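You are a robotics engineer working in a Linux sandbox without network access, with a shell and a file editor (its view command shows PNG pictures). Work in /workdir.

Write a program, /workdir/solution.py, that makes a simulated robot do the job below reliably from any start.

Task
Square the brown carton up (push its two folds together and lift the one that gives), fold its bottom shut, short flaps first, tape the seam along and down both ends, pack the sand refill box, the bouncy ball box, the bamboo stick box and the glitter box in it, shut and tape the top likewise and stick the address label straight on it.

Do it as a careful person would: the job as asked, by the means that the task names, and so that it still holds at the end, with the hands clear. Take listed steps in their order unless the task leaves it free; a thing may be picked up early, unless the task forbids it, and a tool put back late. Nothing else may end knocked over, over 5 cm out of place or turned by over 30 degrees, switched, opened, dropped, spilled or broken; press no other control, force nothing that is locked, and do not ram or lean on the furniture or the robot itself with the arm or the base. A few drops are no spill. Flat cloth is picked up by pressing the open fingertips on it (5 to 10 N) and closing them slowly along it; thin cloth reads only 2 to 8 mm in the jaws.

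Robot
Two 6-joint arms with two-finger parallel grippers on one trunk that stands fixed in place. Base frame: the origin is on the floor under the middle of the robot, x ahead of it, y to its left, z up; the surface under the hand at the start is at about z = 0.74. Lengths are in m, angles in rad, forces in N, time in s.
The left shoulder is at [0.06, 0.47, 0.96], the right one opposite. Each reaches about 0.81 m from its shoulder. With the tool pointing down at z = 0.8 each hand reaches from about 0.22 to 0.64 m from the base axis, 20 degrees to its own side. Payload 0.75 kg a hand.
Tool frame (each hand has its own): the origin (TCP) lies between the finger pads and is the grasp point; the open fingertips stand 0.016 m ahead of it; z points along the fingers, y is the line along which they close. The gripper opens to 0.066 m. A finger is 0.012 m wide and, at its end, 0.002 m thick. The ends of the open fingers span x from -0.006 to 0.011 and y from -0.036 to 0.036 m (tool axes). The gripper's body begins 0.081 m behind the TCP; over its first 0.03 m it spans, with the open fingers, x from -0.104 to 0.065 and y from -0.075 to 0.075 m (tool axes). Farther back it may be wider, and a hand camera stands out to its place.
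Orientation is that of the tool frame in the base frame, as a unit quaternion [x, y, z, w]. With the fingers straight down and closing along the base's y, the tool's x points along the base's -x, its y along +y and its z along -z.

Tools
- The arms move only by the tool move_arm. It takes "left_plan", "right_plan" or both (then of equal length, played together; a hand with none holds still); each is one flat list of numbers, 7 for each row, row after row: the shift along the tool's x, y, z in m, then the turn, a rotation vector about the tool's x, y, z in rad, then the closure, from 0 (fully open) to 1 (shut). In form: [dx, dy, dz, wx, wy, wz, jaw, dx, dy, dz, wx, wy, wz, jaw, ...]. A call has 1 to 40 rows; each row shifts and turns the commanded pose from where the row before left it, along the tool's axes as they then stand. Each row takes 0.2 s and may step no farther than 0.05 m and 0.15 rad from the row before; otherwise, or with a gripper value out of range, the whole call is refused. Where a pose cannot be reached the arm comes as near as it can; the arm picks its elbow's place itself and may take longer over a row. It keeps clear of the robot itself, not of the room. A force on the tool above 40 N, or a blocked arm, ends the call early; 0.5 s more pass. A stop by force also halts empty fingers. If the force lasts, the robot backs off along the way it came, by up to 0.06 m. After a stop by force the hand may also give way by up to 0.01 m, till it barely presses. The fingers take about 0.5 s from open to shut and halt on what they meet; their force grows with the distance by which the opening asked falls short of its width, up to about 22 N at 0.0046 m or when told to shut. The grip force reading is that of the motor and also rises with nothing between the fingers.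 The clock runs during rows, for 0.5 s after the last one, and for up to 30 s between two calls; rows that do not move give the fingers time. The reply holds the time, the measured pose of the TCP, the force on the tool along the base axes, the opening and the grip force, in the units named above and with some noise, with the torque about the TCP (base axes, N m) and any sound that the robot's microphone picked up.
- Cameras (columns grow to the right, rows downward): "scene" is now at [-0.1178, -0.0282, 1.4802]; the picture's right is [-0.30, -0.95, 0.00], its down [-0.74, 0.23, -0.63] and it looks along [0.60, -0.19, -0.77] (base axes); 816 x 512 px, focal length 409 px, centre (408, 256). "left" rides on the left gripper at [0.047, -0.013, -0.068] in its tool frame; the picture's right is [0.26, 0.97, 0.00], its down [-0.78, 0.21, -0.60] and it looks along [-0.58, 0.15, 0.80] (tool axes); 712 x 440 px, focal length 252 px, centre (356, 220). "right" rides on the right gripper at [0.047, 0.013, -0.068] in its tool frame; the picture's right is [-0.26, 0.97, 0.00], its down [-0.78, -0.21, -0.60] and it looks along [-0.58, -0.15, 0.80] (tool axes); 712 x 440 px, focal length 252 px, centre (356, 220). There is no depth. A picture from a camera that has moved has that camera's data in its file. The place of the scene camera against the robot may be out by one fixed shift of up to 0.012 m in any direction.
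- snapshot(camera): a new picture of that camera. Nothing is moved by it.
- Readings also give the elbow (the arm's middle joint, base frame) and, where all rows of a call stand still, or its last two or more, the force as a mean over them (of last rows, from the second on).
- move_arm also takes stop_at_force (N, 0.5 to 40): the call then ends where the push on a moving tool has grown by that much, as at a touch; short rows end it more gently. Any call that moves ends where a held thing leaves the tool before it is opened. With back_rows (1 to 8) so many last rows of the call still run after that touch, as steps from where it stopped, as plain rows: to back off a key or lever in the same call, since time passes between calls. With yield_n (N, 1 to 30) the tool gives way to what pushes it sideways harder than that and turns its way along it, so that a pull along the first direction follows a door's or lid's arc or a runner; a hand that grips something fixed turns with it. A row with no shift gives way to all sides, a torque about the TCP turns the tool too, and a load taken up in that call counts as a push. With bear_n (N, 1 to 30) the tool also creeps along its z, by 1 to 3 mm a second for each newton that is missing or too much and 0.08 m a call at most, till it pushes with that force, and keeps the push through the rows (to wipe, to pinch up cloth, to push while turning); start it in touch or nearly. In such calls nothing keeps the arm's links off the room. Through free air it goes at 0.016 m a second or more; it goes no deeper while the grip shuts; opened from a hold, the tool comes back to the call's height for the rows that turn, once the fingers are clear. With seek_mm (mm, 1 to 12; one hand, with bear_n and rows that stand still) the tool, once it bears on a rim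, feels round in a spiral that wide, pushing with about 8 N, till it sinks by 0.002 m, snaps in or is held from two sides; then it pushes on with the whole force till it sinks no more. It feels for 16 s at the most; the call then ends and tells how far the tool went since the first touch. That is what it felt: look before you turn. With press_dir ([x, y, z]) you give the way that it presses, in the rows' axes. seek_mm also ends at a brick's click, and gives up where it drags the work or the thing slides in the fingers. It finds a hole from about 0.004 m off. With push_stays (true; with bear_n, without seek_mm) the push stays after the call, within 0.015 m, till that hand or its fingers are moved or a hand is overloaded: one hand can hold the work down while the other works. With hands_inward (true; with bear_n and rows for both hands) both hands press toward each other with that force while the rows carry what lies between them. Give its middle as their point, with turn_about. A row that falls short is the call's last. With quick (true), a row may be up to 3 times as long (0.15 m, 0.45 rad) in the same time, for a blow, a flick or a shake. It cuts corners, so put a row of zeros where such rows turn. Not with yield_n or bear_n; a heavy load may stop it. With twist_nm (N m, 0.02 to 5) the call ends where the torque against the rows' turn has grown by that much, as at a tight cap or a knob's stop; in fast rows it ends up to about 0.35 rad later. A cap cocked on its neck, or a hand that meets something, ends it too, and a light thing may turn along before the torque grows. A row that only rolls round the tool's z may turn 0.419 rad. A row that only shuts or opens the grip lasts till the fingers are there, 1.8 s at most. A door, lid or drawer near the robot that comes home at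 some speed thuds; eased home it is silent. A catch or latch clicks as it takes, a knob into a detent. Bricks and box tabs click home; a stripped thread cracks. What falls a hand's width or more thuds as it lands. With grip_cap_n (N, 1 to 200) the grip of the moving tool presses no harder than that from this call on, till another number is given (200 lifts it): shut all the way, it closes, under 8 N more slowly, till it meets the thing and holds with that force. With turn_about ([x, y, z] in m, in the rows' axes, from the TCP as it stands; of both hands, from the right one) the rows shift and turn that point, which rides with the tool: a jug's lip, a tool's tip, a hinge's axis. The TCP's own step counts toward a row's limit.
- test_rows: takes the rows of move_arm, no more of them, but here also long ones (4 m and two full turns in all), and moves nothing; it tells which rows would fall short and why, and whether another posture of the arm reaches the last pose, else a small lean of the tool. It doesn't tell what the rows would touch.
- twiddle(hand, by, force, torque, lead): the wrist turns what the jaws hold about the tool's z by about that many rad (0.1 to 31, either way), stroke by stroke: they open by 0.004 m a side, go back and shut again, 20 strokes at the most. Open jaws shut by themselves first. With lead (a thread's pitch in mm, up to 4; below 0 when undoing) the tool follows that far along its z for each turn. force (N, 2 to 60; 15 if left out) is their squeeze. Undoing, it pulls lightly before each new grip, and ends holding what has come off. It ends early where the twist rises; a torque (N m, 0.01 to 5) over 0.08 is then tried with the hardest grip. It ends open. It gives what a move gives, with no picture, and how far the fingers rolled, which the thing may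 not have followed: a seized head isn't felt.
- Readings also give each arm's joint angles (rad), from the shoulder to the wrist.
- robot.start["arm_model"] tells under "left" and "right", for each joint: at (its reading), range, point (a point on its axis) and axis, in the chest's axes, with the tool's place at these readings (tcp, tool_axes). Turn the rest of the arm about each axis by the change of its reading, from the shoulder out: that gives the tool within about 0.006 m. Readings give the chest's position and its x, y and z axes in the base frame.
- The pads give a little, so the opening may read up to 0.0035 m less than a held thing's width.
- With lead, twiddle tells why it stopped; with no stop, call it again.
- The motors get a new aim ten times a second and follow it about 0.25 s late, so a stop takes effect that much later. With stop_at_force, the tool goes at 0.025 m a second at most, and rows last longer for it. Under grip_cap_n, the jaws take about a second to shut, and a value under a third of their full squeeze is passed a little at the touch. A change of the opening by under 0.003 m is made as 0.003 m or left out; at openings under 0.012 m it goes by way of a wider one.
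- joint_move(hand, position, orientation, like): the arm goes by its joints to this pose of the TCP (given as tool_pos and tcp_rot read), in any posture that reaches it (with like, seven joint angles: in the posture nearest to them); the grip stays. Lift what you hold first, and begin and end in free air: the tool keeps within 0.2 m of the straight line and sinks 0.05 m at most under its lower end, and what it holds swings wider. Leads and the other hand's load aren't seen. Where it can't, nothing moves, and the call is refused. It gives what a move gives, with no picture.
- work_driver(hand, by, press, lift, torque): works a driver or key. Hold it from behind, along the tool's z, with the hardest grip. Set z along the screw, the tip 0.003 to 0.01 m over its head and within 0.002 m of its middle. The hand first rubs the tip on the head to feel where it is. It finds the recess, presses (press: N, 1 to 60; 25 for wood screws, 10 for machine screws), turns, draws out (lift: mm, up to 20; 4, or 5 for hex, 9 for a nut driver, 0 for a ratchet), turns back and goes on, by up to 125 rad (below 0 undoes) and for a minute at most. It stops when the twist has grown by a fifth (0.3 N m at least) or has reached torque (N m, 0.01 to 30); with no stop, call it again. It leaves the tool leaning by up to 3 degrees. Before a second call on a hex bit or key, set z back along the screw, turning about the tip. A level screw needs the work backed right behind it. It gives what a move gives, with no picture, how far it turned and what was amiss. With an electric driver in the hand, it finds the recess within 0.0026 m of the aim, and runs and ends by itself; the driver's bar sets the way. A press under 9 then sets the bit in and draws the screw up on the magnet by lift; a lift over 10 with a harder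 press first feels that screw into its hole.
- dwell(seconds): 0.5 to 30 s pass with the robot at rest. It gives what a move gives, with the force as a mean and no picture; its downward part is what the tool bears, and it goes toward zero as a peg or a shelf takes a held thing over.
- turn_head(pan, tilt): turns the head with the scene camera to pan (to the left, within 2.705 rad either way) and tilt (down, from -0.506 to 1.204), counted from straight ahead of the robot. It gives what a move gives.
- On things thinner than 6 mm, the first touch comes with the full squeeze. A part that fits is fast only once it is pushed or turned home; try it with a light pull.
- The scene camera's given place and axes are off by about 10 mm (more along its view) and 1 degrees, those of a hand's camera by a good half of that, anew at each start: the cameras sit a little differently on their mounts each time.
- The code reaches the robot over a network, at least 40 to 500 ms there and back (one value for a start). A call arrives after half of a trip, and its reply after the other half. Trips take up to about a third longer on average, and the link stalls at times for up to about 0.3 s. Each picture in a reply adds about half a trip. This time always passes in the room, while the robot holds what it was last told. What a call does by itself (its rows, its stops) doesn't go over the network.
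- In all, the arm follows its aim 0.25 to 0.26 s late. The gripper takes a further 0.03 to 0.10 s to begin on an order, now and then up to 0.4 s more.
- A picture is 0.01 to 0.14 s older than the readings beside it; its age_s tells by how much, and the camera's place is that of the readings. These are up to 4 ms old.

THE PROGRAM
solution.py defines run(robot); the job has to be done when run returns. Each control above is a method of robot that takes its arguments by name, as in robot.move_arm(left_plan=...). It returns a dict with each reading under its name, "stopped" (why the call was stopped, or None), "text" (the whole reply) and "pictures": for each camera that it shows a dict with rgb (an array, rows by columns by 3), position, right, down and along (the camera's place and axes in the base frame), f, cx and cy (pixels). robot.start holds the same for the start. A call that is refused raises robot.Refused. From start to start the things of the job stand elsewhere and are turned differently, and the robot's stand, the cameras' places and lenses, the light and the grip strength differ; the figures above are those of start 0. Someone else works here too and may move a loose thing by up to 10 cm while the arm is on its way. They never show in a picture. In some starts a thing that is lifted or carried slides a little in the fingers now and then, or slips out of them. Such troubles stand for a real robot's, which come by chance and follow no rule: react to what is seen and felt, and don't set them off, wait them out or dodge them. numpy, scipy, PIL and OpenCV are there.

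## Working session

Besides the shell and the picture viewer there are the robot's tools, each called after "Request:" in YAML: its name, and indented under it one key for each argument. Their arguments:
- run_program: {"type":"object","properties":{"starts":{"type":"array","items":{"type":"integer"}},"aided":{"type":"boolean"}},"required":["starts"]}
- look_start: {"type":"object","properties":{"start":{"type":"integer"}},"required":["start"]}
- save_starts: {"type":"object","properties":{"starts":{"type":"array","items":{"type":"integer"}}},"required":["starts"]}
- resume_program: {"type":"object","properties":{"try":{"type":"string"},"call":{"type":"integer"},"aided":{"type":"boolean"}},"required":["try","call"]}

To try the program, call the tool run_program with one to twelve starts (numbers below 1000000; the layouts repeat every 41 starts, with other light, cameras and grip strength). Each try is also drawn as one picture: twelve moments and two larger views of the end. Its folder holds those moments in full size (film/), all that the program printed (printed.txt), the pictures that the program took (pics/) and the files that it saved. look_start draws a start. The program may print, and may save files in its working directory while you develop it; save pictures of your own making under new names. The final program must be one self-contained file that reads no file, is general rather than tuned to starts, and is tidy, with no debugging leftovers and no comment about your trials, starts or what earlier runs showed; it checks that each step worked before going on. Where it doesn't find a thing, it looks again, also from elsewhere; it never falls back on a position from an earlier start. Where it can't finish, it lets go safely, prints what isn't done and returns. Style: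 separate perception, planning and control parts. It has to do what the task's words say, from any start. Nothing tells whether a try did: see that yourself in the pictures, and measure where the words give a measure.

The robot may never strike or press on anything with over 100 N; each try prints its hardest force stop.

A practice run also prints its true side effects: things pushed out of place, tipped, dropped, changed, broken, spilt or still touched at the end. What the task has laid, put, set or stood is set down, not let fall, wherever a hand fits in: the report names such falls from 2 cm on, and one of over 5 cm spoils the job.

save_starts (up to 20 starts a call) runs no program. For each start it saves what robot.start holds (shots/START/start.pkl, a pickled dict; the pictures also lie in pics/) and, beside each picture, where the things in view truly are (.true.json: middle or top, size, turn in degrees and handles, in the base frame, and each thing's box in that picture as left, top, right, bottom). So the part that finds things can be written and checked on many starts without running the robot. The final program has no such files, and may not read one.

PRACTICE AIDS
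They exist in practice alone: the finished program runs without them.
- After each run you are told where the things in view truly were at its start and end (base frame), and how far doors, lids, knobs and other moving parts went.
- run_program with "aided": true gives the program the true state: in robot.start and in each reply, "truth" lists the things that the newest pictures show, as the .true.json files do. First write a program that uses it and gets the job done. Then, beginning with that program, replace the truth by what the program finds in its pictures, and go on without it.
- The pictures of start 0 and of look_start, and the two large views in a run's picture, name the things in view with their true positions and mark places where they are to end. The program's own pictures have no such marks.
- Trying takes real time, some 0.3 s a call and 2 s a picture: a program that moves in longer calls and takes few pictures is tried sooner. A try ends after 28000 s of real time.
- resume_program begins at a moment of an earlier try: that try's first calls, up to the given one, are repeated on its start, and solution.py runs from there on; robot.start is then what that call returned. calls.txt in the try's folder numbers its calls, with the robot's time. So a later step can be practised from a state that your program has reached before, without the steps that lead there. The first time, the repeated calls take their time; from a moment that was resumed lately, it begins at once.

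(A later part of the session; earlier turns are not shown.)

```bash
cd /workdir && cat src/plan.py src/ctl.py
```

```text
# -------------------------------------------------- planning: ways of the arms

HAND_BALLS = np.array(
    [[0, s * y, z, r] for s in (1, -1) for y, z, r in ((0.033, 0.012, 0.004), (0.04, -0.03, 0.018), (0.055, -0.10, 0.024))]
    + [[0, 0, 0.012, 0.004], [0, 0, -0.105, 0.03], [0, 0, -0.15, 0.036], [0, 0, -0.2, 0.042],
       [0.05, 0, -0.08, 0.018], [-0.05, 0, -0.105, 0.022], [-0.082, 0, -0.11, 0.028]])
FINGERTIPS = [0, 3, 6]
SINGULAR = 0.22
STIFFNESS = vec(200, 200, 300, 60, 60, 20)


def arm_balls(hand, q, load=None):
    """Balls (x, y, z, radius) that cover the hand, what it holds, and the forearm."""
    T, elbow, wrist, _ = chain(hand, q)
    own = HAND_BALLS if load is None else np.vstack([HAND_BALLS, load])
    forearm = [[*(wrist + (elbow - wrist) * s), 0.04] for s in (0.25, 0.5, 0.75, 1)]
    return np.vstack([np.column_stack([apply(T, own[:, :3]), own[:, 3]]), forearm])


def distances(balls, blocks):
    """The distance of each ball from the nearest obstacle."""
    local = balls[:, :3] @ blocks[:, :3, :3].transpose(0, 2, 1) + blocks[:, None, :3, 3]
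    out = np.abs(local) - blocks[:, None, 3, :3]
    return (np.linalg.norm(np.maximum(out, 0), axis=2) + np.minimum(out.max(axis=2), 0)).min(axis=0) - balls[:, 3]


def clearance(points, blocks):
    points = np.reshape(points, (-1, 3))
    return distances(np.column_stack([points, np.zeros(len(points))]), blocks).min()


def separation(a, b):
    return (np.linalg.norm(a[:, None, :3] - b[None, :, :3], axis=2) - a[:, None, 3] - b[None, :, 3]).min()


def ease(way):
    """How well postures keep from the joints' ends, the straight wrist and the stretched elbow: 1 is ample."""
    q = np.atleast_2d(way)
    return min((q - JOINT_LOW).min() / 0.2, (JOINT_HIGH - q).min() / 0.2, (np.abs(q[:, 4]).min() - 0.15) / 0.2,
               (q[:, 2].min() - 0.5) / 0.5)


def follow(hand, poses, q):
    """Joint angles along a close run of poses, beginning at q; None if the arm cannot follow."""
    way = [q]
    for T in poses:
        q = inverse(hand, T, way[-1])
        if q is None or np.abs(q - way[-1]).max() > 0.8 or q[4] * way[-1][4] < 0:
            return None
        way.append(q)
    return way


def rate(hand, poses, blocks):
    """Merit (1 is ample, 0 is just possible) and first joint angles of each posture that can follow the poses."""
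    if not all(postures(hand, T) for T in poses):
        return []
    run, found = through(poses, 0.04, 0.16), []
    for q in postures(hand, poses[0]):
        way = follow(hand, run, q)
        if way is not None:
            balls = np.array([arm_balls(hand, q) for q in way])
            balls[:, FINGERTIPS, 3] -= 0.012
            found.append((min(ease(way), distances(balls.reshape(-1, 4), blocks).min() / 0.02, 1.0), way[0]))
    return found


def choose(hand, options, blocks, near=None):
    """The best of the options (key, poses), listed by preference, as (merit, key, first joint angles)."""
    best, best_worth = (-np.inf, None, None), -np.inf
    for i, (key, poses) in enumerate(options):
        handicap = 0.5 * i / max(len(options), 8)
        if 1 - handicap <= best_worth:
            break
        for merit, q in rate(hand, poses, blocks):
            detour = 0 if near is None else 0.02 * np.abs(q - near).sum() + 0.1 * (q[4] * near[4] < 0)
            worth = merit - handicap - detour - (merit <= 0)
            if worth > best_worth:
                best, best_worth = (merit, key, q), worth
    return best


def between(corners, step=0.07):
    """Joint angles along straight lines in joint space."""
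    return [corners[0]] + [a + (b - a) * s for a, b in zip(corners, corners[1:])
                           for s in np.linspace(0, 1, 2 + int(np.abs(b - a).max() / step))[1:]]


def free_way(hand, start, goal, blocks, other, load=None, wanted=0.025):
    """Corners of a joint path that keeps clear of the obstacles and of the other arm's balls."""
    def room(q):
        balls = arm_balls(hand, q, load)
        return min(distances(balls, blocks).min(), separation(balls, other) - 0.01)

    def raised(q, by):
        return np.clip(q + by * vec(0, -1, 0.25, 0, 0, 0), JOINT_LOW + 0.05, JOINT_HIGH - 0.05)

    def risen(q, by):
        if by == 0:
            return q
        way = follow(hand, steps(forward(hand, q), shifted(forward(hand, q), by * EZ)), q)
        return way[-1] if way and ease(way[-1]) > 0 else raised(q, 2.2 * by)

    ends = room(start), room(goal)
    best = (-np.inf, None)
    for a, b, c in sorted(product((0, 0.06, 0.14), (0, 0.06, 0.14), (0, 0.3, 0.7)), key=lambda k: np.dot(k, (1, 1, 0.4))):
        first, last = risen(start, a), risen(goal, b)
        middle = [raised((first + last) / 2, c)]
        if start[4] * goal[4] < 0:
            middle = [np.r_[middle[0][:4], (SINGULAR + 0.05) * np.sign(q[4]), middle[0][5]] for q in (start, goal)]
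        corners = [start, first, *middle, last, goal]
        way = np.array(between(corners))
        moved = [np.abs(way - q).max(axis=1) for q in (start, goal)]
        needed = np.minimum(wanted, np.minimum(ends[0] + 0.04 * moved[0], ends[1] + 0.04 * moved[1]) - 0.004)
        spare = min(room(q) - n for q, n in zip(way, needed))
        best = max(best, (spare, corners), key=lambda k: k[0])
        if spare >= 0:
            break
    if best[0] < -0.02:
        raise Trouble(f"there is no free way for the {hand} arm")
    return best[1]


def pushing(hand, q, point, force):
    """The aim with which a point of the tool, held up at posture q, pushes with a force."""
    T, elbow, wrist, joint_axes = chain(hand, q)
    levers = apply(T, point) - np.array([SHOULDER[hand]] * 2 + [elbow] + [wrist] * 3)
    return q + np.cross(joint_axes, levers) @ force / STIFFNESS


# ----------------------------------------------------------------- control

ROW_SHIFT, ROW_TURN, ROWS_PER_CALL = 0.048, 0.145, 40


def read_pose(reading, hand):
    return pose(reading[hand + "_tool_pos"], Rotation.from_quat(reading[hand + "_tcp_rot"]).as_matrix())


class Arm:
    """One arm: its calibration, and the lead that its commands need to make up for joint friction."""

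    def __init__(self, hand, reading):
        self.hand = hand
        self.offset = np.zeros(6)
        self.command = read_pose(reading, hand)
        self.aim = joints_of(reading, hand)
        self.side = np.zeros(6)
        self.bias = np.zeros(6)
        self.load = None
        self.jaw = 0.0 if reading[hand + "_opening"] > 0.06 else 1.0

    def lag(self, q, side):
        """Reading minus command of each joint when it has last moved to the given side."""
        T, elbow, wrist, _ = chain(self.hand, q)
        out = rot_z(q[0])[:, 0]
        moment = 9.81 * out @ (0.775 * elbow + 1.125 * wrist + 0.07 * T[:3, 2] - 1.9 * SHOULDER[self.hand])
        rising = vec(-3.5, -18 + 1.2 * moment, -10, -1, 0, -4)
        falling = vec(2.5, 4.3 * moment - 1, 4.5, 7, 9, 3.5)
        return 0.0005 * ((1 + side) * rising + (1 - side) * falling) + self.bias

    def lead(self, q):
        """The pose to command so that the joints truly come to q."""
        self.side = np.clip(self.side + (q - self.aim) / 0.002, -1, 1)
        self.aim = q
        return forward(self.hand, q - self.offset - self.lag(q, self.side))


class Rig:
    """Both arms, moved by true poses in the base frame."""

    def __init__(self, robot):
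        self.robot = robot
        self.reading = robot.start if "left_tool_pos" in robot.start else robot.dwell(seconds=0.5)
        self.arms = {h: Arm(h, self.reading) for h in HANDS}
        self.sounds = ""

    def joints(self, hand):
        return joints_of(self.reading, hand) + self.arms[hand].offset

    def pose(self, hand):
        """Where the tool truly is."""
        q = joints_of(self.reading, hand)
        return read_pose(self.reading, hand) @ inv(forward(hand, q)) @ forward(hand, self.joints(hand))

    def aim(self, hand):
        """Where the tool was last sent."""
        return forward(hand, self.arms[hand].aim)

    def force(self, hand):
        return np.array(self.reading[hand + "_force"])

    def opening(self, hand):
        return self.reading[hand + "_opening"]

    def heard(self, sound):
        """Whether the sound was heard since this was last asked."""
        found, self.sounds = sound in self.sounds, ""
        return found

    def wait(self, seconds):
        self.reading = self.robot.dwell(seconds=seconds)

    def set_offset(self, hand, offset):
        arm = self.arms[hand]
        arm.aim, arm.offset = arm.aim + offset - arm.offset, np.array(offset)

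    def solve(self, hand, poses):
        """Joint angles along a run of poses."""
        q, out = self.arms[hand].aim, []
        for T in poses:
            q = inverse(hand, T, q, margin=0.0)
            if q is None:
                raise Trouble(f"the {hand} hand cannot reach {np.round(T[:3, 3], 2)}")
            out.append(q)
        return out

    def sweep(self, hand, *goals):
        """Joint angles along straight lines in joint space through the goals."""
        q, out = self.arms[hand].aim, []
        for goal in goals:
            if np.abs(goal - q).max() < 1e-4 and out:
                continue
            fine = [forward(hand, q + (goal - q) * s) for s in np.linspace(0, 1, 13)]
            widest = np.max([gap(A, B) for A, B in zip(fine, fine[1:])], axis=0) * 12
            n = int(np.ceil(max(widest[0] / 0.042, widest[1] / 0.135, np.abs(goal - q).max() / 0.2, 1)))
            out += [q + (goal - q) * (i + 1) / n for i in range(n)]
            q = goal
        return out

    def play(self, left=None, right=None, **options):
        """Run joint paths, both together. Returns why the run was stopped, or None."""
        paths = {h: list(p) for h, p in zip(HANDS, (left, right)) if p is not None}
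        n = max(map(len, paths.values()))
        last, rows = {h: self.arms[h].command for h in paths}, []
        for i in range(n):
            goal = {h: self.arms[h].lead(p[min(i, len(p) - 1)]) for h, p in paths.items()}
            parts = max(len(steps(last[h], goal[h], ROW_SHIFT, ROW_TURN)) for h in paths)
            rows += [{h: blend(last[h], goal[h], (k + 1) / parts) for h in paths} for k in range(parts)]
            last = goal
        for i in range(0, len(rows), ROWS_PER_CALL):
            stopped = self._call(rows[i:i + ROWS_PER_CALL], options)
            if stopped:
                return stopped
        return None

    def _call(self, rows, options):
        plans, began = {}, {h: self.arms[h].command for h in rows[0]}
        for hand in began:
            arm, plan = self.arms[hand], []
            for row in rows:
                step = inv(arm.command) @ row[hand]
                plan += [*step[:3, 3], *turn_of(step[:3, :3]), arm.jaw]
                arm.command = row[hand]
            plans[hand + "_plan"] = [float(v) for v in plan]
        self.reading = self.robot.move_arm(**plans, **options)
        self.sounds += "".join(line for line in self.reading["text"].splitlines() if "heard" in line)
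        stopped = self.reading["stopped"]
        behind = np.max([gap(read_pose(self.reading, h), self.arms[h].command) for h in began], axis=0)
        if not stopped and (behind[0] > 0.07 or behind[1] > 0.25):
            stopped = "the arm fell short"
        if stopped:
            for hand in began:
                self._resume(hand, [began[hand]] + [row[hand] for row in rows], "row's line" in stopped)
        return stopped

    def _resume(self, hand, way, on_the_way):
        """Take up the command where a stop has left it."""
        arm, at = self.arms[hand], read_pose(self.reading, hand)
        arm.command = at
        if on_the_way:
            fine = [blend(A, B, s) for A, B in zip(way, way[1:]) for s in np.linspace(0, 1, 11)]
            arm.command = min(fine, key=lambda T: np.dot(gap(T, at), (1, 0.05)))
        arm.aim, arm.side = self.joints(hand), np.zeros(6)

    def go(self, left=None, right=None, shift=0.03, angle=0.12, **options):
        """Move in straight lines to a pose, or through a list of poses; both hands keep in step."""
        runs = {h: [self.aim(h)] + (T if isinstance(T, list) else [T]) for h, T in zip(HANDS, (left, right)) if T is not None}
        poses = {h: [] for h in runs}
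        for i in range(1, min(map(len, runs.values()))):
            n = max(len(steps(run[i - 1], run[i], shift, angle)) for run in runs.values())
            for h, run in runs.items():
                poses[h] += [blend(run[i - 1], run[i], (k + 1) / n) for k in range(n)]
        return self.play(**{h: self.solve(h, run) for h, run in poses.items()}, **options)

    def travel(self, blocks, left=None, right=None):
        """Take the arms to the given joint angles by ways that keep clear of the obstacles and of each other."""
        now, failure = {h: self.arms[h].aim for h in HANDS}, None
        goals = {h: q for h, q in zip(HANDS, (left, right)) if q is not None and np.abs(q - now[h]).max() > 1e-3}
        for order in (list(goals), list(goals)[::-1]):
            stand, ways = dict(now), {}
            try:
                for hand in order:
                    other = HANDS[hand == "left"]
                    ways[hand] = free_way(hand, now[hand], goals[hand], blocks,
                                          arm_balls(other, stand[other], self.arms[other].load), self.arms[hand].load)
                    stand[hand] = goals[hand]
                break
            except Trouble as why:
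                ways, failure = None, why
        if ways is None:
            raise failure
        if len(ways) == 2 and all(now[h][4] * goals[h][4] > 0 for h in HANDS):
            paths = {h: self.sweep(h, *ways[h][1:]) for h in HANDS}
            together = [[arm_balls(h, paths[h][min(i, len(paths[h]) - 1)], self.arms[h].load) for h in HANDS]
                        for i in range(max(map(len, paths.values())))]
            if min(separation(*pair) for pair in together) > min(0.03, separation(*together[-1]) - 0.005):
                return self._unhindered(self.play(**paths))
        for hand, corners in ways.items():
            if corners[0][4] * corners[-1][4] < 0:
                self._unhindered(self.play(**{hand: self.sweep(hand, *corners[1:3])}))
                self.jump(hand, corners[3])
                corners = corners[3:]
            self._unhindered(self.play(**{hand: self.sweep(hand, *corners[1:])}))

    @staticmethod
    def _unhindered(stopped):
        if stopped:
            raise Trouble("an arm was stopped on its way")

    def begin(self, blocks, work_blocks, options, goals):
        """Choose each hand's best option (key, poses), travel to its first pose and return the keys.

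        `goals` holds joint angles for a hand that has no options.
        """
        keys, goals = {}, dict(goals)
        for hand, own in options.items():
            merit, keys[hand], goals[hand] = choose(hand, own, work_blocks, self.arms[hand].aim)
            if merit <= 0:
                raise Trouble(f"the {hand} hand cannot work at {np.round(own[0][1][-1][:3, 3], 2)}")
        self.travel(blocks, **goals)
        return keys

    def press(self, hand, poses, point, force):
        """Follow a close run of poses while a point of the tool pushes with a force."""
        return self.play(**{hand: [pushing(hand, q, point, force) for q in self.solve(hand, poses)]})

    def jump(self, hand, q):
        """Let the robot take the arm by its joints to q, also into another posture."""
        arm = self.arms[hand]
        before, T = (arm.aim, arm.side), arm.lead(q)
        like = np.insert((q - arm.offset) * JOINT_SIGN[hand], 2, 0.0)
        try:
            self.reading = self.robot.joint_move(hand=hand, position=T[:3, 3].tolist(), like=like.tolist(),
                                                 orientation=Rotation.from_matrix(T[:3, :3]).as_quat().tolist())
        except self.robot.Refused as why:
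            arm.aim, arm.side = before
            raise Trouble(f"the {hand} arm cannot change its posture: {why}")
        arm.command = T

    def settle(self, *hands, within=0.0015, tries=2):
        """In free air, bring the hands onto their aims and learn what the joints lag."""
        for _ in range(tries):
            paths = {}
            for hand in hands:
                arm, q = self.arms[hand], self.joints(hand)
                if np.dot(gap(self.pose(hand), self.aim(hand)), (1, 0.05)) > within:
                    miss = arm.aim - q
                    arm.bias = np.clip(arm.bias - 0.7 * miss * (np.abs(arm.side) > 0.9), -0.012, 0.012)
                    arm.side = np.where(np.abs(miss) > 0.0015, np.sign(miss), arm.side)
                    paths[hand] = [arm.aim]
            if not paths:
                return
            self.play(**paths)

    def grip(self, left=None, right=None, **options):
        """Set the fingers' opening in m and wait for them."""
        paths = {}
        for hand, width in zip(HANDS, (left, right)):
            if width is not None:
                self.set_jaw(hand, width)
                paths[hand] = [self.arms[hand].aim] * 2
        return self.play(**paths, **options)

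    def set_jaw(self, hand, width):
        """Set the fingers' opening in m for the next move."""
        self.arms[hand].jaw = float(np.clip(1 - width / JAW_SPAN, 0, 1))
```

```bash
cd /workdir && cat src/ways.py
```

```text
# ------------------------------------------------ planning: poses of the hands

PARKING = [level(x, y, STAND, np.pi / 2) for x, y in product((-0.015, 0.07), (-0.052, 0.052))]
STACKS = [(SAND, 1), (BALL, -1), (BAMBOO, 1), (GLITTER, -1)]
WALL = LONG + BOARD
OVER_BENT = 133
EDGE_ENDS = [np.arange(8) ^ bit for bit in (1, 2, 4)]


def aside(q):
    """A posture out of the way and out of the picture, with the wrist much as it is at q."""
    return vec(0, -0.45, 2.15, q[3], np.sign(q[4]) * np.clip(abs(q[4]), 0.5, 1.3), q[5])


def at(p, R, point=(0, 0, TIP)):
    """The tool pose that puts a point of the tool, by default between the fingertips, at p."""
    return pose(np.asarray(p, float) - R @ point, R)


def leaning(toward, tilt, camera):
    """Axes of a tool that points down but for a lean, with its camera facing a given way."""
    z = -EZ * np.cos(rad(tilt)) - unit(toward) * np.sin(rad(tilt))
    return axes(z, cross(z, camera))


def lifted(T, by):
    return shifted(T, by * EZ)


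def backed(T, by):
    return T @ pose((0, 0, -by))


def best_merit(hand, poses, blocks):
    return max((merit for merit, _ in rate(hand, poses, blocks)), default=-1.0)


def survey_postures(hand, middle, blocks, q, count=6):
    """Postures, as unlike as can be, from which the hand's camera looks at its side of the things."""
    found, target = [], vec(middle[0], max(middle[1] + 0.07, 0) if hand == "left" else middle[1] - 0.03, TABLE)
    for azimuth, tilt, roll in product(rad(np.arange(0, 360, 45)), (12, 35, 52), rad(np.arange(0, 360, 40))):
        T = at(target, leaning(rot_z(azimuth) @ EX, tilt, rot_z(roll) @ EX), (-0.06, 0, 0.19))
        found += [p for p in postures(hand, T) if p[4] * q[4] > 0 and ease(p) > 0.7 and np.abs(p[[3, 5]]).max() < 2
                  and distances(arm_balls(hand, p), blocks).min() > 0.04]
    chosen, way = [], [q]
    for _ in range(min(count, len(found))):
        chosen.append(max(found, key=lambda p: min(np.linalg.norm((p - c) * (2, 2, 2, 1, 1.5, 0.6)) for c in chosen or [q])))
    while chosen:
        way.append(chosen.pop(int(np.argmin([np.abs(c - way[-1]).max() for c in chosen]))))
    return way[1:]


def balls_in_hand(held, balls):
    return np.column_stack([apply(inv(held), balls[:, :3]), balls[:, 3]])


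def box_balls(box):
    return np.array([[x * box.size[0] / 4, 0, 0, 0.022] for x in (-1, 1)])


def box_grips(box, leans, rolls=(0,)):
    """Grips across a box's width: the tool's pose on the lying box, and on the box once the pads have aligned it."""
    spot = vec(0, 0, box.size[2] / 2 - 0.018)
    for roll, lean, half in product(rolls, leans, (0, np.pi)):
        R = leaning(EX, lean, EX)
        yield at(spot, rot_z(half) @ rot_x(rad(roll)) @ R), at(spot, R)


def plan_transfer(box, hands, grips, spots, pick_blocks, place_blocks):
    """The best way to take a box to one of the spots, as (merit, hand, grip, held, spot)."""
    best, best_worth = None, -np.inf
    for i, ((grip, held), hand) in enumerate(product(grips, hands)):
        if 1 - 0.02 * i <= best_worth:
            break
        taken = box.frame @ grip
        merit = best_merit(hand, [lifted(taken, 0.07), taken], pick_blocks)
        for spot in spots:
            if merit - 0.02 * i > best_worth:
                put = lifted(spot, box.size[2] / 2) @ held
                both = min(merit, best_merit(hand, [lifted(put, 0.08), put], place_blocks))
                if both - 0.02 * i > best_worth:
                    best, best_worth = (both, hand, grip, held, spot), both - 0.02 * i
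    return best


def flat_outline(ground):
    s = np.linspace(-1, 1, 15)[:, None]
    rim = np.vstack([sign * e + s * f for sign in (1, -1) for e, f in ((EX, EY), (EY, EX))])
    return apply(ground, rim * (HIGH + FLAP, LONG + WIDE + BOARD, 0) + (0, -WIDE, 0.005))


def drag_runs(grounds):
    """Options for pressing open fingers on the flat carton and sliding it through the given places."""
    way = [grounds[0]] + through(grounds, 0.02, 0.08)
    for tilt, toward, yaw in product((0, 25), (1, -1), (0, np.pi, np.pi / 2, -np.pi / 2)):
        if tilt or toward > 0:
            press = at((0, -0.09, 2 * BOARD), rot_z(yaw) @ leaning(toward * EX, tilt, EX))
            run = [ground @ press for ground in way]
            yield run, [lifted(run[0], 0.05), *run[::3], run[-1], lifted(run[-1], 0.05)]


def poke(ground, hand, y, z, tilt=17):
    """Open fingertips against a fold of the lying carton."""
    out = SIDE[hand] * EY
    if hand == "left":
        return ground @ at((0, y + 0.0115, z), leaning(out, tilt, out), (0.006, 0, TIP))
    return ground @ at((0, y, z), leaning(out, tilt, out), (-0.006, 0, TIP))


def bend(ground, skew, out=0.0):
    """The right hand at the upper right fold of the lying carton, opened by `skew` degrees."""
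    s = rad(skew)
    return poke(ground, "right", -WALL - 2 * WIDE * np.cos(s) - out, 2 * WIDE * np.sin(s) - 0.0105)


def pin(ground, x, z):
    """Shut fingers on the flap that lies on the table."""
    toward = vec(-0.94, 0.34, 0)
    return ground @ at((x, 0.02, z), leaning(toward, 43, toward))


def squeeze_runs(ground):
    left, right = partial(poke, ground, "left"), partial(poke, ground, "right")
    return ([left(0.113, 0.06), left(0.111, 0), left(0.1, 0, 40), left(0.13, 0.03, 35)],
            [right(-0.26, 0.06), right(-0.256, 0.005), right(-0.21, 0.005), bend(ground, 40), bend(ground, 80)])


def bending_way(room, ground, skew):
    """Places and skews through which the lying carton is bent; it slides aside where it would meet the feeder."""
    def room_at(slide):
        corners = Carton.lying_on(ground @ pose(-slide * EY), rad(OVER_BENT)).panels()
        return clearance([corners + s * (corners[:, k] - corners) for s in (0.25, 0.5, 0.75, 1) for k in EDGE_ENDS], blocks)

    blocks = np.array(room.feeder_blocks())
    slide = best_place(room_at, np.linspace(0, 0.09, 7), 0.012)[1]
    return [(ground @ pose(-slide * np.interp(s, (skew, max(100, skew + 10)), (0, 1)) * EY), s) for s in np.linspace(skew, OVER_BENT, 9)]


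def bending_runs(way):
    (first, skew), (last, _) = way[0], way[-1]
    return ([pin(first, -0.134, 0.04), pin(first, -0.108, 0.018), pin(first, -0.108, 0), pin(last, -0.108, 0)],
            [bend(first, skew, 0.025)] + [bend(*stage) for stage in way[4::4]])


def squeeze_merit(room, ground):
    blocks, outline = room.blocks("carton", "table"), flat_outline(ground)
    merit = min(clearance(outline, blocks) / 0.015, 1 + room.inside_table(outline) / 0.03)
    for hand, run in zip(HANDS * 2, squeeze_runs(ground) + bending_runs(bending_way(room, ground, 30))):
        if merit > 0:
            merit = min(merit, best_merit(hand, run, blocks))
    return merit


def best_place(merit_of, places, enough=0.7):
    """The first of the places that is good enough, or else the best."""
    best = (-np.inf, None)
    for place in places:
        best = max(best, (merit_of(place), place), key=lambda k: k[0])
        if best[0] >= enough:
            break
    return best


def places_round(x, y, z, yaw, spans):
    """Level frames round a preferred one, the nearest first."""
    grid = sorted(product((0, 1, -1, 2, -2), repeat=3), key=lambda k: np.dot(k, k))
    return [level(x + i * spans[0], y + j * spans[1], z, rad(yaw + k * spans[2])) for i, j, k in grid]


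def drag_way(room, start, goal):
    """Places through which the flat carton passes the other things with the most room."""
    blocks = room.blocks("carton", "table")

    def room_along(grounds):
        return min(clearance(flat_outline(ground), blocks) for ground in through(grounds, 0.02, 0.1))

    ways = [[start, goal]]
    for s, dx, dy in product((0.5, 0.15, 0.85), (0, -0.03, -0.06), (0, 0.04, -0.04, 0.08)):
        ways.append([start, shifted(pose(blend(start, goal, 0.5)[:3, 3], blend(start, goal, s)[:3, :3]), (dx, dy, 0)), goal])
    enough = min(0.01, clearance(flat_outline(start), blocks) - 0.002)
    return best_place(room_along, ways, enough)[1]


class Clamp:
    """One hand's part in carrying the carton between open fingertips on its end walls.

    The way lists (carton, share of the way that is done). `roll` turns the hand about the carton's length, away from
    its +z end, and `leans` tilt it toward that side, from the start to the end.
    """

    SQUEEZE = {"left": 0.005, "right": 0.014}

    def __init__(self, hand, way, height, roll, flip, *leans):
        up = rot_x(rad(roll)) @ EZ

        def hold(carton, share, out):
            b, s = rad(np.interp(share, np.linspace(0, 1, len(leans)), leans)), SIDE[hand]
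            wall = carton.frame @ pose((s * LONG, 0, height), rot_z(carton.skew - np.pi / 2))
            R = axes(-s * EX * np.cos(b) - up * np.sin(b), flip * cross(EX, up))
            return wall @ at((s * (BOARD + max(out, 0) + 0.006 * abs(np.sin(b))), 0, 0), R), s * min(out, 0) * carton.frame[:3, 0]

        self.before = [shifted(*hold(*way[0], out)) for out in (0.032, 0.012)]
        self.run = [shifted(*hold(*stage, -self.SQUEEZE[hand])) for stage in way]
        self.after = [shifted(*hold(*way[-1], out)) for out in (0.012, 0.035)]

    def option(self):
        return self, [self.before[0], *self.run[::2], self.after[1]]


def clamps(way, height, left, right):
    """Each hand's options for a carry; `left` and `right` list (roll, flip, leans)."""
    return {hand: [Clamp(hand, way, height, *kind).option() for kind in kinds] for hand, kinds in zip(HANDS, (left, right))}


def staged(frames, skews):
    """A close run through four frames, each with the share that is done of the way from the second to the third."""
    rise, cross_over, sink = (steps(A, B, 0.02, 0.08) for A, B in zip(frames, frames[1:]))
    way = ([(T, 0) for T in frames[:1] + rise] + [(T, (i + 1) / len(cross_over)) for i, T in enumerate(cross_over)]
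           + [(T, 1) for T in sink])
    return [(Carton(T, np.interp(share, (0, 1), skews)), share) for T, share in way]


def standing_up(carton, place):
    frame, goal = carton.frame, level(*place[:2, 3], ON_FLAPS + 0.001, yaw_of(place))
    way = staged([frame, lifted(frame, ON_FLAPS + 0.031 - frame[2, 3]), lifted(goal, 0.03), goal], (carton.skew, np.pi / 2))
    return clamps(way, 0, [(50, 1, 26, 24, 40), (50, 1, 46, 46, 52), (230, 1, -28, -20, -46)],
                  [(-50, 1, -40, 40, 40), (-50, 1, -52, 40, 40), (130, 1, 46, -8, -32)])


def turning_over(carton, place):
    depth = 0.033
    first, last = carton.frame @ pose((0, 0, -depth)), level(*place[:2, 3], ON_BOTTOM + depth + 0.002, yaw_of(place))
    way = []
    for s in np.linspace(0, 1, 45):
        share = np.clip((s - 0.15) / 0.7, 0, 1)
        axis = blend(first, last, share)
        axis[2, 3] = np.interp(s, (0, 0.15, 0.4, 0.6, 0.85, 1),
                               (first[2, 3], first[2, 3] + 0.04, 0.905, 0.905, last[2, 3] + 0.04, last[2, 3]))
        way.append((Carton(axis @ pose(R=rot_x(-np.pi * np.clip((s - 0.1) / 0.8, 0, 1))) @ pose((0, 0, depth))), share))
    return clamps(way, -depth, [(0, 1, 34, 6, -28), (0, 1, 34, 30, -38)], [(0, 1, 46, 38, -24), (0, 1, 40, 25, -30)])


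LEVEL_CLAMPS = [(0, flip, lean) for lean, flip in product((45, 35, 55), (1, -1))]


def sliding(carton, place, height):
    frame, goal = carton.frame, level(*place[:2, 3], carton.frame[2, 3], yaw_of(place))
    way = staged([frame, lifted(frame, 0.003), lifted(goal, 0.003), goal], (carton.skew, np.pi / 2))
    return clamps(way, height, LEVEL_CLAMPS, LEVEL_CLAMPS)


def shearing(carton, place, beyond, rows):
    """Skew the standing carton beyond square, keep it so for some rows, and set it square at the place."""
    def at_skew(frame, skew):
        return Carton(lifted(frame, 0.003) @ pose(R=rot_z(-0.6 * (skew - np.pi / 2))), skew)

    bent = at_skew(place, np.pi / 2 + beyond)
    keys = [carton, Carton(lifted(carton.frame, 0.003), carton.skew), bent, at_skew(place, np.pi / 2), Carton(place)]
    way = [carton]
    for a, b in zip(keys, keys[1:]):
        n = max(len(steps(a.frame, b.frame, 0.02, 0.08)), int(np.ceil(abs(b.skew - a.skew) / 0.1)))
        way += [Carton(blend(a.frame, b.frame, s), a.skew + s * (b.skew - a.skew)) for s in np.arange(1, n + 1) / n]
        way += [b] * rows * (b is bent)
    return clamps([(stage, 0) for stage in way], 0, LEVEL_CLAMPS, LEVEL_CLAMPS)


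def on_flap(out, half, drop, angle, radius, off):
    """A point beside a flap folded by `angle`: `radius` from its hinge and `off` outside it (rim frame)."""
    f = rad(angle)
    return out * (half - radius * np.sin(f) + off * np.cos(f)) + EZ * (radius * np.cos(f) + off * np.sin(f) - drop)


def push_short(rim, hand, angle):
    out = SIDE[hand] * EX
    radius = np.interp(angle, (0, 50, 90, 110), (0.047, 0.04, 0.034, 0.03))
    return rim @ at(on_flap(out, LONG, BOARD, angle, radius, 0.0075), leaning(out, 35, -out))


def hold_shorts(rim, yaw, angle):
    """The right hand with one open fingertip on its short flap and the other over the far one."""
    p = on_flap(-EX, LONG, BOARD, angle, 0.06, 0.002) + 0.04 * EY
    return rim @ at(p, leaning(EY, 3, rot_z(rad(yaw)) @ -EY), (0, 0.035, TIP))


def press_short(rim, angle, y=-0.04):
    """The left hand, open round the far long flap, with its inner fingertip on its short flap."""
    return rim @ at(on_flap(EX, LONG, BOARD, angle, 0.038, 0.009) + (y - 0.033) * EY, leaning(EX, 65, EX))


def on_far_hinge(rim, angle):
    return rim @ pose((0, -WIDE - BOARD / 2, 0), rot_x(-rad(angle)))


def pinch_far(rim, angle):
    """The left hand on the near end of the far long flap."""
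    return on_far_hinge(rim, angle) @ pose((0.078, 0, 0.047), leaning(EX, 68, EX))


def push_near(rim, yaw, angle):
    """The right hand on the outside of the near long flap."""
    p = on_flap(EY, WIDE + BOARD / 2, 0, angle, 0.055 - 0.0001 * angle, 0.008) - 0.02 * EX
    return rim @ at(p, leaning((-0.8, 1, 0), 36, rot_z(rad(yaw)) @ -EY))


def spread_far(rim, angle):
    """The left hand on the upper edge of the far long flap."""
    return on_far_hinge(rim, angle) @ at((0.03, 0, 0.049), leaning(EX, 55, EX))


def spread_near(rim, angle):
    """The right hand's shut fingers on the inside of the near long flap."""
    p = on_flap(EY, WIDE + BOARD / 2, 0, angle, 0.052, -0.005) + (-0.035, 0.00028 * max(0, -angle), 0)
    return rim @ at(p, leaning((-1, -0.7, 0), 38, EX))


def spreading_runs(rim, far_angle=0):
    far, own = partial(spread_far, rim), partial(spread_near, rim)
    return ([backed(far(far_angle), 0.07), far(far_angle), far(-53), backed(far(-25), 0.07)],
            [lifted(own(35), 0.06), own(35), own(-60)])


def hold_longs(rim, z, x=0.06, y=0.0):
    return rim @ at((x, y, z), leaning(EX, 66, EX))


def hold_beside_seam(rim, z):
    toward = vec(0.5, -1, 0)
    return rim @ at((0.016, -0.054, z), leaning(toward, 52, -toward))


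GUN_GRIP = pose((0.05, 0, 0.003), axes((np.sin(rad(40)), 0, -np.cos(rad(40))), -EY))
TAPE_DOWN, ON_WALL, ON_TOP = -0.047, WALL + ROLLER_RADIUS, BOARD / 2 + ROLLER_RADIUS
TAPE_KEYS = [(-0.15, -0.03, -55), (-ON_WALL, TAPE_DOWN, -55), (-ON_WALL, 0.012, -52), (-0.09, ON_TOP, 0), (0.02, ON_TOP, 10),
             (0.095, ON_TOP, 22), (0.128, 0.012, 62), (ON_WALL, TAPE_DOWN, 62), (0.15, TAPE_DOWN, 40), (0.17, 0.08, 30)]


def gun_at(rim, x, z, pitch, y=0.0):
    """The gun's frame with its roller at (x, y, z) over the seam, tipped along the seam by `pitch`."""
    c, s = np.cos(rad(pitch)), np.sin(rad(pitch))
    ahead, side = -EZ * c - EX * s, EZ * s - EX * c
    return rim @ at((x, y, z), np.column_stack([ahead, side, cross(ahead, side)]), ROLLER)


def standing_merit(room, place, runs):
    """How well the carton stands at a place, and the hands can make the runs (hand, poses) there."""
    blocks, corners = room.blocks("carton", "gun"), apply(place, CORNERS * (WALL, WIDE + BOARD, HIGH))
    merit = min(1.7 + room.inside_table(corners) / 0.03, clearance(corners, room.blocks("carton", "table")) / 0.02)
    for hand, poses in runs:
        if merit > 0:
            merit = min(merit, best_merit(hand, poses, blocks))
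    return merit


def shutting_merit(room, place):
    rim = lifted(place, HIGH)
    runs = [("right", [gun_at(rim, *key) @ GUN_GRIP for key in TAPE_KEYS]),
            ("left", [hold_beside_seam(rim, 0)]), ("left", [hold_longs(rim, 0)]),
            ("left", [press_short(rim, 35), press_short(rim, 106)] + [pinch_far(rim, angle) for angle in (-25, 25, 68)])]
    runs += [(hand, [push_short(rim, hand, angle) for angle in (-25, 60, 125)]) for hand in HANDS]
    return standing_merit(room, place, runs)


def packing_merit(room, place):
    rim = lifted(place, HIGH)
    merit = standing_merit(room, place, list(zip(HANDS, spreading_runs(rim))))
    if merit > 0:
        for hand, options in turning_over(room.carton, place).items():
            merit = min(merit, choose(hand, options, room.blocks("carton"))[0])
    return merit


def pinching(yaw, pitch, flip):
    """Axes of a tool that points along x, but for its yaw and its pitch, with one finger over the other."""
    return rot_z(rad(yaw)) @ axes((np.cos(rad(pitch)), 0, -np.sin(rad(pitch))), flip * EZ)


def peeling_run(feeder, yaw, pitch, flip):
    """From before the label's overhanging end, onto it, and away with it."""
    keys = ((-0.035, 0.012), (-0.015, 0), (0.013, 0), (-0.02, 0.015), (-0.07, 0.05), (-0.09, 0.11))
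    return [feeder @ at((x - LABEL_HALF[0], 0, z), pinching(yaw, pitch, flip)) for x, z in keys]


def laying_run(rim, yaw, flip):
    """The hand that lays the label along the seam, its free end first."""
    keys = ((0.03, 0.12, 15), (0.03, 0.07, 15), (0.042, 0.04, 22), (0.05, 0.02, 30), (0.053, 0.009, 35))
    return [rim @ at((x, 0, z), pinching(180 + yaw, pitch, flip)) for x, z, pitch in keys]


def dab(rim, x, z):
    return rim @ at((x, 0, z), leaning(-EX, 25, EX))
```

```bash
cd /workdir && sed -n 1,270p src/job.py
```

```text
# --------------------------------------------------------------- the job

def near(A, B, distance=0.02, angle=0.2):
    d, a = gap(A, B)
    return d < distance and a < angle


class Job:
    def __init__(self, robot):
        self.rig, self.room = Rig(robot), Room()
        self.eyes = Eyes(robot, self.rig, self.room)
        self.gun_home, self.gun_grip = None, GUN_GRIP

    def steps(self):
        return [("look round", self.look_round), ("make room", self.park_boxes), ("square the carton up", self.square_up),
                ("stand the carton up", self.stand_up), ("fold the bottom's short flaps", self.fold_short_flaps),
                ("fold the bottom's long flaps", self.fold_long_flaps), ("tape the bottom", self.tape),
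                ("turn the carton over", self.turn_over), ("spread the top flaps", self.spread_flaps),
                ("pack the boxes", self.pack), ("set the carton for shutting", self.set_for_shutting),
                ("fold the top's short flaps", self.fold_short_flaps), ("fold the top's long flaps", self.fold_long_flaps),
                ("tape the top", self.tape), ("stick the label on", self.label), ("take the hands away", self.stand_back)]

    # moving up to the work

    def stand_back(self):
        self.rig.travel(self.room.blocks(), **{hand: aside(self.rig.arms[hand].aim) for hand in HANDS})

    def reach(self, touching, stay=False, **options):
        """Go to the best of each hand's options; a hand without any stands back, unless it is to stay."""
        rest = {} if stay else {hand: aside(self.rig.arms[hand].aim) for hand in HANDS if hand not in options}
        return self.rig.begin(self.room.blocks(), self.room.blocks(*touching), options, rest)

    def reach_carton(self, options_for, touching=("carton",)):
        """Bring the hands before the carton as it is now. Returns the carton and the keys of the chosen options."""
        for _ in range(4):
            planned = self.room.carton
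            keys = self.reach(touching, **options_for(planned))
            carton = self.eyes.carton()
            if near(carton.frame, planned.frame):
                return carton, keys
        raise Trouble("the carton does not keep its place")

    def reach_runs(self, runs_for, touching=("carton",)):
        def options_for(carton):
            return {hand: [(None, run)] for hand, run in zip(HANDS, runs_for(carton)) if run}
        return self.reach_carton(options_for, touching)[0]

    def look_round(self):
        self.eyes.survey(self.stand_back)

    # the boxes

    def move_box(self, name, hands, grips_of, spots, touching=(), rise=0.08):
        """Carry a box to one of the spots and set it down; True if it was held all the way."""
        rig, room = self.rig, self.room
        for _ in range(4):
            box = room.boxes[name]
            merit, hand, grip, held, spot = plan_transfer(box, hands, list(grips_of(box)), spots,
                                                          room.blocks(name, "table"), room.blocks(name, *touching))
            if merit <= 0:
                raise Trouble(f"the {name} is out of reach")
            rig.set_jaw(hand, JAW_SPAN)
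            self.reach((name, "table"), **{hand: [(None, [lifted(box.frame @ grip, 0.06), box.frame @ grip])]})
            seen = self.eyes.box(name, hand)
            if near(seen.frame, box.frame):
                break
        else:
            raise Trouble(f"the {name} does not keep its place")
        taken = seen.frame @ grip
        rig.go(**{hand: lifted(taken, 0.026)})
        rig.settle(hand)
        rig.go(**{hand: taken}, shift=0.015)
        rig.grip(**{hand: 0})
        rig.go(**{hand: lifted(taken, 0.06)})

        def holding():
            return abs(rig.opening(hand) - box.size[1]) < 0.008

        put = lifted(spot, box.size[2] / 2) @ held
        try:
            if holding():
                del room.boxes[name]
                rig.arms[hand].load = balls_in_hand(held, box_balls(box))
                self.reach(touching, stay=True, **{hand: [(None, [lifted(put, rise), put])]})
                rig.go(**{hand: lifted(put, 0.015)})
                rig.settle(hand)
        except Trouble:
            if holding():
                raise
        finally:
            room.boxes[name] = box
        carried = holding()
        if carried:
            rig.go(**{hand: lifted(put, 0.001)}, shift=0.007)
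            room.boxes[name] = Box(put @ inv(held), box.size)
            rig.grip(**{hand: box.size[1] + 0.012})
            rig.go(**{hand: lifted(put, rise)})
        rig.arms[hand].load = None
        return carried

    def park_boxes(self):
        """Set the boxes on the robot's stand, out of the carton's way."""
        room, grips_of = self.room, partial(box_grips, leans=(0, 15, -15, 30, -30), rolls=(0, 14, -14))
        waiting, free = list(room.boxes), list(PARKING)
        for _ in range(10):
            if not waiting:
                return
            spots = [free[0], free[0] @ level(0, 0, 0, np.pi)]
            name = max(waiting, key=lambda n: plan_transfer(room.boxes[n], HANDS, list(grips_of(room.boxes[n])), spots,
                                                            room.blocks(n, "table"), room.blocks(n))[0])
            if self.move_box(name, HANDS, grips_of, spots, rise=0.05):
                waiting.remove(name)
                free.pop(0)
            else:
                self.stand_back()
                self.eyes.box(name)
        raise Trouble("the boxes cannot be held")

    def pack(self):
        room, floors = self.room, {1: 0.0, -1: 0.0}
        for name, end in STACKS:
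            for _ in range(4):
                spot = room.carton.frame @ level(end * 0.046, 0, 2 * BOARD - HIGH + floors[end], np.pi * (end < 0))
                grips_of = lambda box: box_grips(box, leans=(-14,))
                if self.move_box(name, ("right",), grips_of, [spot], ("carton", "table", *BOX_SIZES), rise=0.16 - floors[end]):
                    break
                self.stand_back()
                self.eyes.box(name)
            else:
                raise Trouble(f"the {name} cannot be held")
            floors[end] += room.boxes.pop(name).size[2]
            self.eyes.carton()

    # squaring up

    def place_flat(self):
        """Slide the flat carton to where both hands can get at its folds."""
        rig, room = self.rig, self.room
        merit_of = partial(squeeze_merit, room)
        if merit_of(room.carton.ground()) >= 0.25:
            return
        best, goal = best_place(merit_of, places_round(0.445, -0.09, TABLE, 0, (0.015, 0.03, 10)), 0.55)
        for _ in range(5):
            start = room.carton.ground()
            if merit_of(start) >= min(0.25, best - 0.1):
                return
            way = drag_way(room, start, goal)
            options, blocks = list(drag_runs(way)), room.blocks("carton", "table")
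            hand = max(HANDS, key=lambda h: choose(h, options, blocks)[0])
            rig.set_jaw(hand, JAW_SPAN)
            run = self.reach(("carton", "table"), **{hand: options})[hand]
            if not near(self.eyes.carton().ground(), start):
                continue
            rig.go(**{hand: lifted(run[0], 0.008)})
            rig.press(hand, run[:1] * 2 + run, vec(0, 0, TIP), -9 * EZ)
            rig.go(**{hand: [lifted(run[-1], 0.012), lifted(run[-1], 0.07)]})
            self.eyes.carton()

    def squeeze(self, higher):
        """Push the folds together and lift the right one."""
        rig = self.rig
        rig.set_jaw("left", JAW_SPAN)
        rig.set_jaw("right", JAW_SPAN)
        ground = self.reach_runs(lambda c: squeeze_runs(c.ground()), ("carton", "table")).ground()
        left, right = partial(poke, ground, "left"), partial(poke, ground, "right")

        def tips():
            return [apply(inv(ground) @ rig.pose(hand), (-0.006, 0, TIP)) for hand in HANDS]

        rig.go(left=left(0.11, 0.012), right=right(-0.254, 0.016))
        rig.settle(*HANDS)
        rig.go(left=left(0.11, -0.006), right=right(-0.254, -0.003), shift=0.006)
        low, high = tips()[0][2] - 0.0055, tips()[1][2] + 0.005 + higher
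        rig.go(left=left(0.11, low), right=right(-0.254, high))
        rig.settle("right", within=0.001)
        for k in range(7):
            y = -0.212 + 0.006 * k
            rig.go(left=left(0.102 - 0.002 * k, low), right=right(y, high), shift=0.008)
            if max(np.linalg.norm(rig.force(hand)) for hand in HANDS) > 27:
                break
        began = tips()[1][1]

        def rising(skew, share):
            return right(began + 2 * WIDE * (1 - np.cos(rad(skew))) + share * (y - began),
                         high + 2 * WIDE * np.sin(rad(skew)) - 0.005)

        rig.go(right=[rising(*k) for k in ((4, 1), (8, 1), (14, 0.95), (22, 0.85), (30, 0.7))], shift=0.004)
        stop = tips()[0][1]
        if self.eyes.carton(skew=rad(30)).skew < rad(15):
            rig.go(left=left(stop + 0.02, 0.04), right=right(-0.26, 0.08))
            return
        ground = ground @ pose((0, stop - WALL, 0))
        for skew in (48, 60, 70, 78):
            rig.go(left=poke(ground, "left", WALL - 0.004, low - 0.001, 17 + 0.46 * (skew - 30)),
                   right=bend(ground, skew, -0.009), shift=0.012)
        rig.go(right=[bend(ground, 60, 0.005), bend(ground, 45, 0.02)])
        rig.go(left=poke(ground, "left", WALL + 0.025, 0.03, 35))
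        self.eyes.carton(skew=rad(30))

    def bend_over(self, seconds):
        """Bend the carton beyond square, so that it springs back to square."""
        rig = self.rig
        rig.set_jaw("left", 0)
        carton = self.reach_runs(lambda c: bending_runs(bending_way(self.room, c.ground(), deg(c.skew))), ("carton", "table"))
        way = bending_way(self.room, carton.ground(), deg(carton.skew))
        first, last = way[0][0], way[-1][0]
        rig.go(left=pin(first, -0.108, 0.018))
        rig.go(left=pin(first, -0.108, -0.005), shift=0.008)
        rig.go(left=[pin(ground, -0.108, -0.005) for ground, _ in way], right=[bend(*stage, -0.008) for stage in way], shift=0.015)
        rig.wait(seconds)
        rig.go(right=[bend(last, 100), bend(last, 85, 0.01), bend(last, 72, 0.025)])
        rig.go(left=[pin(last, -0.11, 0.02), pin(last, -0.134, 0.04)])
        self.room.carton = Carton.lying_on(last, rad(88))
        self.eyes.carton()

    def square_up(self):
        for higher in (0, -0.002, 0.002, -0.001, 0.001):
            if self.room.carton.skew > rad(12):
                break
            self.place_flat()
            self.squeeze(higher)
        for seconds in (18, 15, 30):
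            if not rad(12) < self.room.carton.skew < rad(81):
                break
            self.bend_over(seconds)
        if self.room.carton.skew < rad(74):
            raise Trouble("the carton does not come square")

    # carrying the carton

    def carry(self, clamps_for):
        rig = self.rig
        rig.set_jaw("left", JAW_SPAN)
        rig.set_jaw("right", JAW_SPAN)
        planned = {}

        def options_for(carton):
            planned.update(clamps_for(carton))
            return planned

        carton, keys = self.reach_carton(options_for, ("carton", "table"))
        fresh = clamps_for(carton)
        left, right = (fresh[h][[key for key, _ in planned[h]].index(keys[h])][0] for h in HANDS)
        rig.go(left=left.before[1], right=right.before[1])
        rig.settle(*HANDS)
        rig.go(left=left.run[0], right=right.run[0], shift=0.006)
        rig.go(left=left.run[1:], right=right.run[1:], shift=0.03, angle=0.14)
        rig.go(left=left.after[0], right=right.after[0], shift=0.008)
        rig.go(left=left.after[1], right=right.after[1])

    def shutting_place(self, height):
        merit, place = best_place(partial(shutting_merit, self.room), places_round(0.39, -0.11, height, 133, (0.012, 0.02, 4)))
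        if merit <= 0:
            raise Trouble("there is no place at which to shut the carton")
        return place

    def stand_up(self):
        place = self.shutting_place(ON_FLAPS)
        self.carry(partial(standing_up, place=place))
        self.room.carton = Carton(place)
        if not near(self.eyes.carton().frame, place, 0.04, 0.3):
            raise Trouble("the carton does not stand")
        for _ in range(3):
            off = np.pi / 2 - self.room.carton.skew
            if abs(off) < rad(6):
                return
            self.carry(partial(shearing, place=place, beyond=np.sign(off) * rad(25) + 0.8 * off, rows=25))
            self.room.carton = Carton(place)
```

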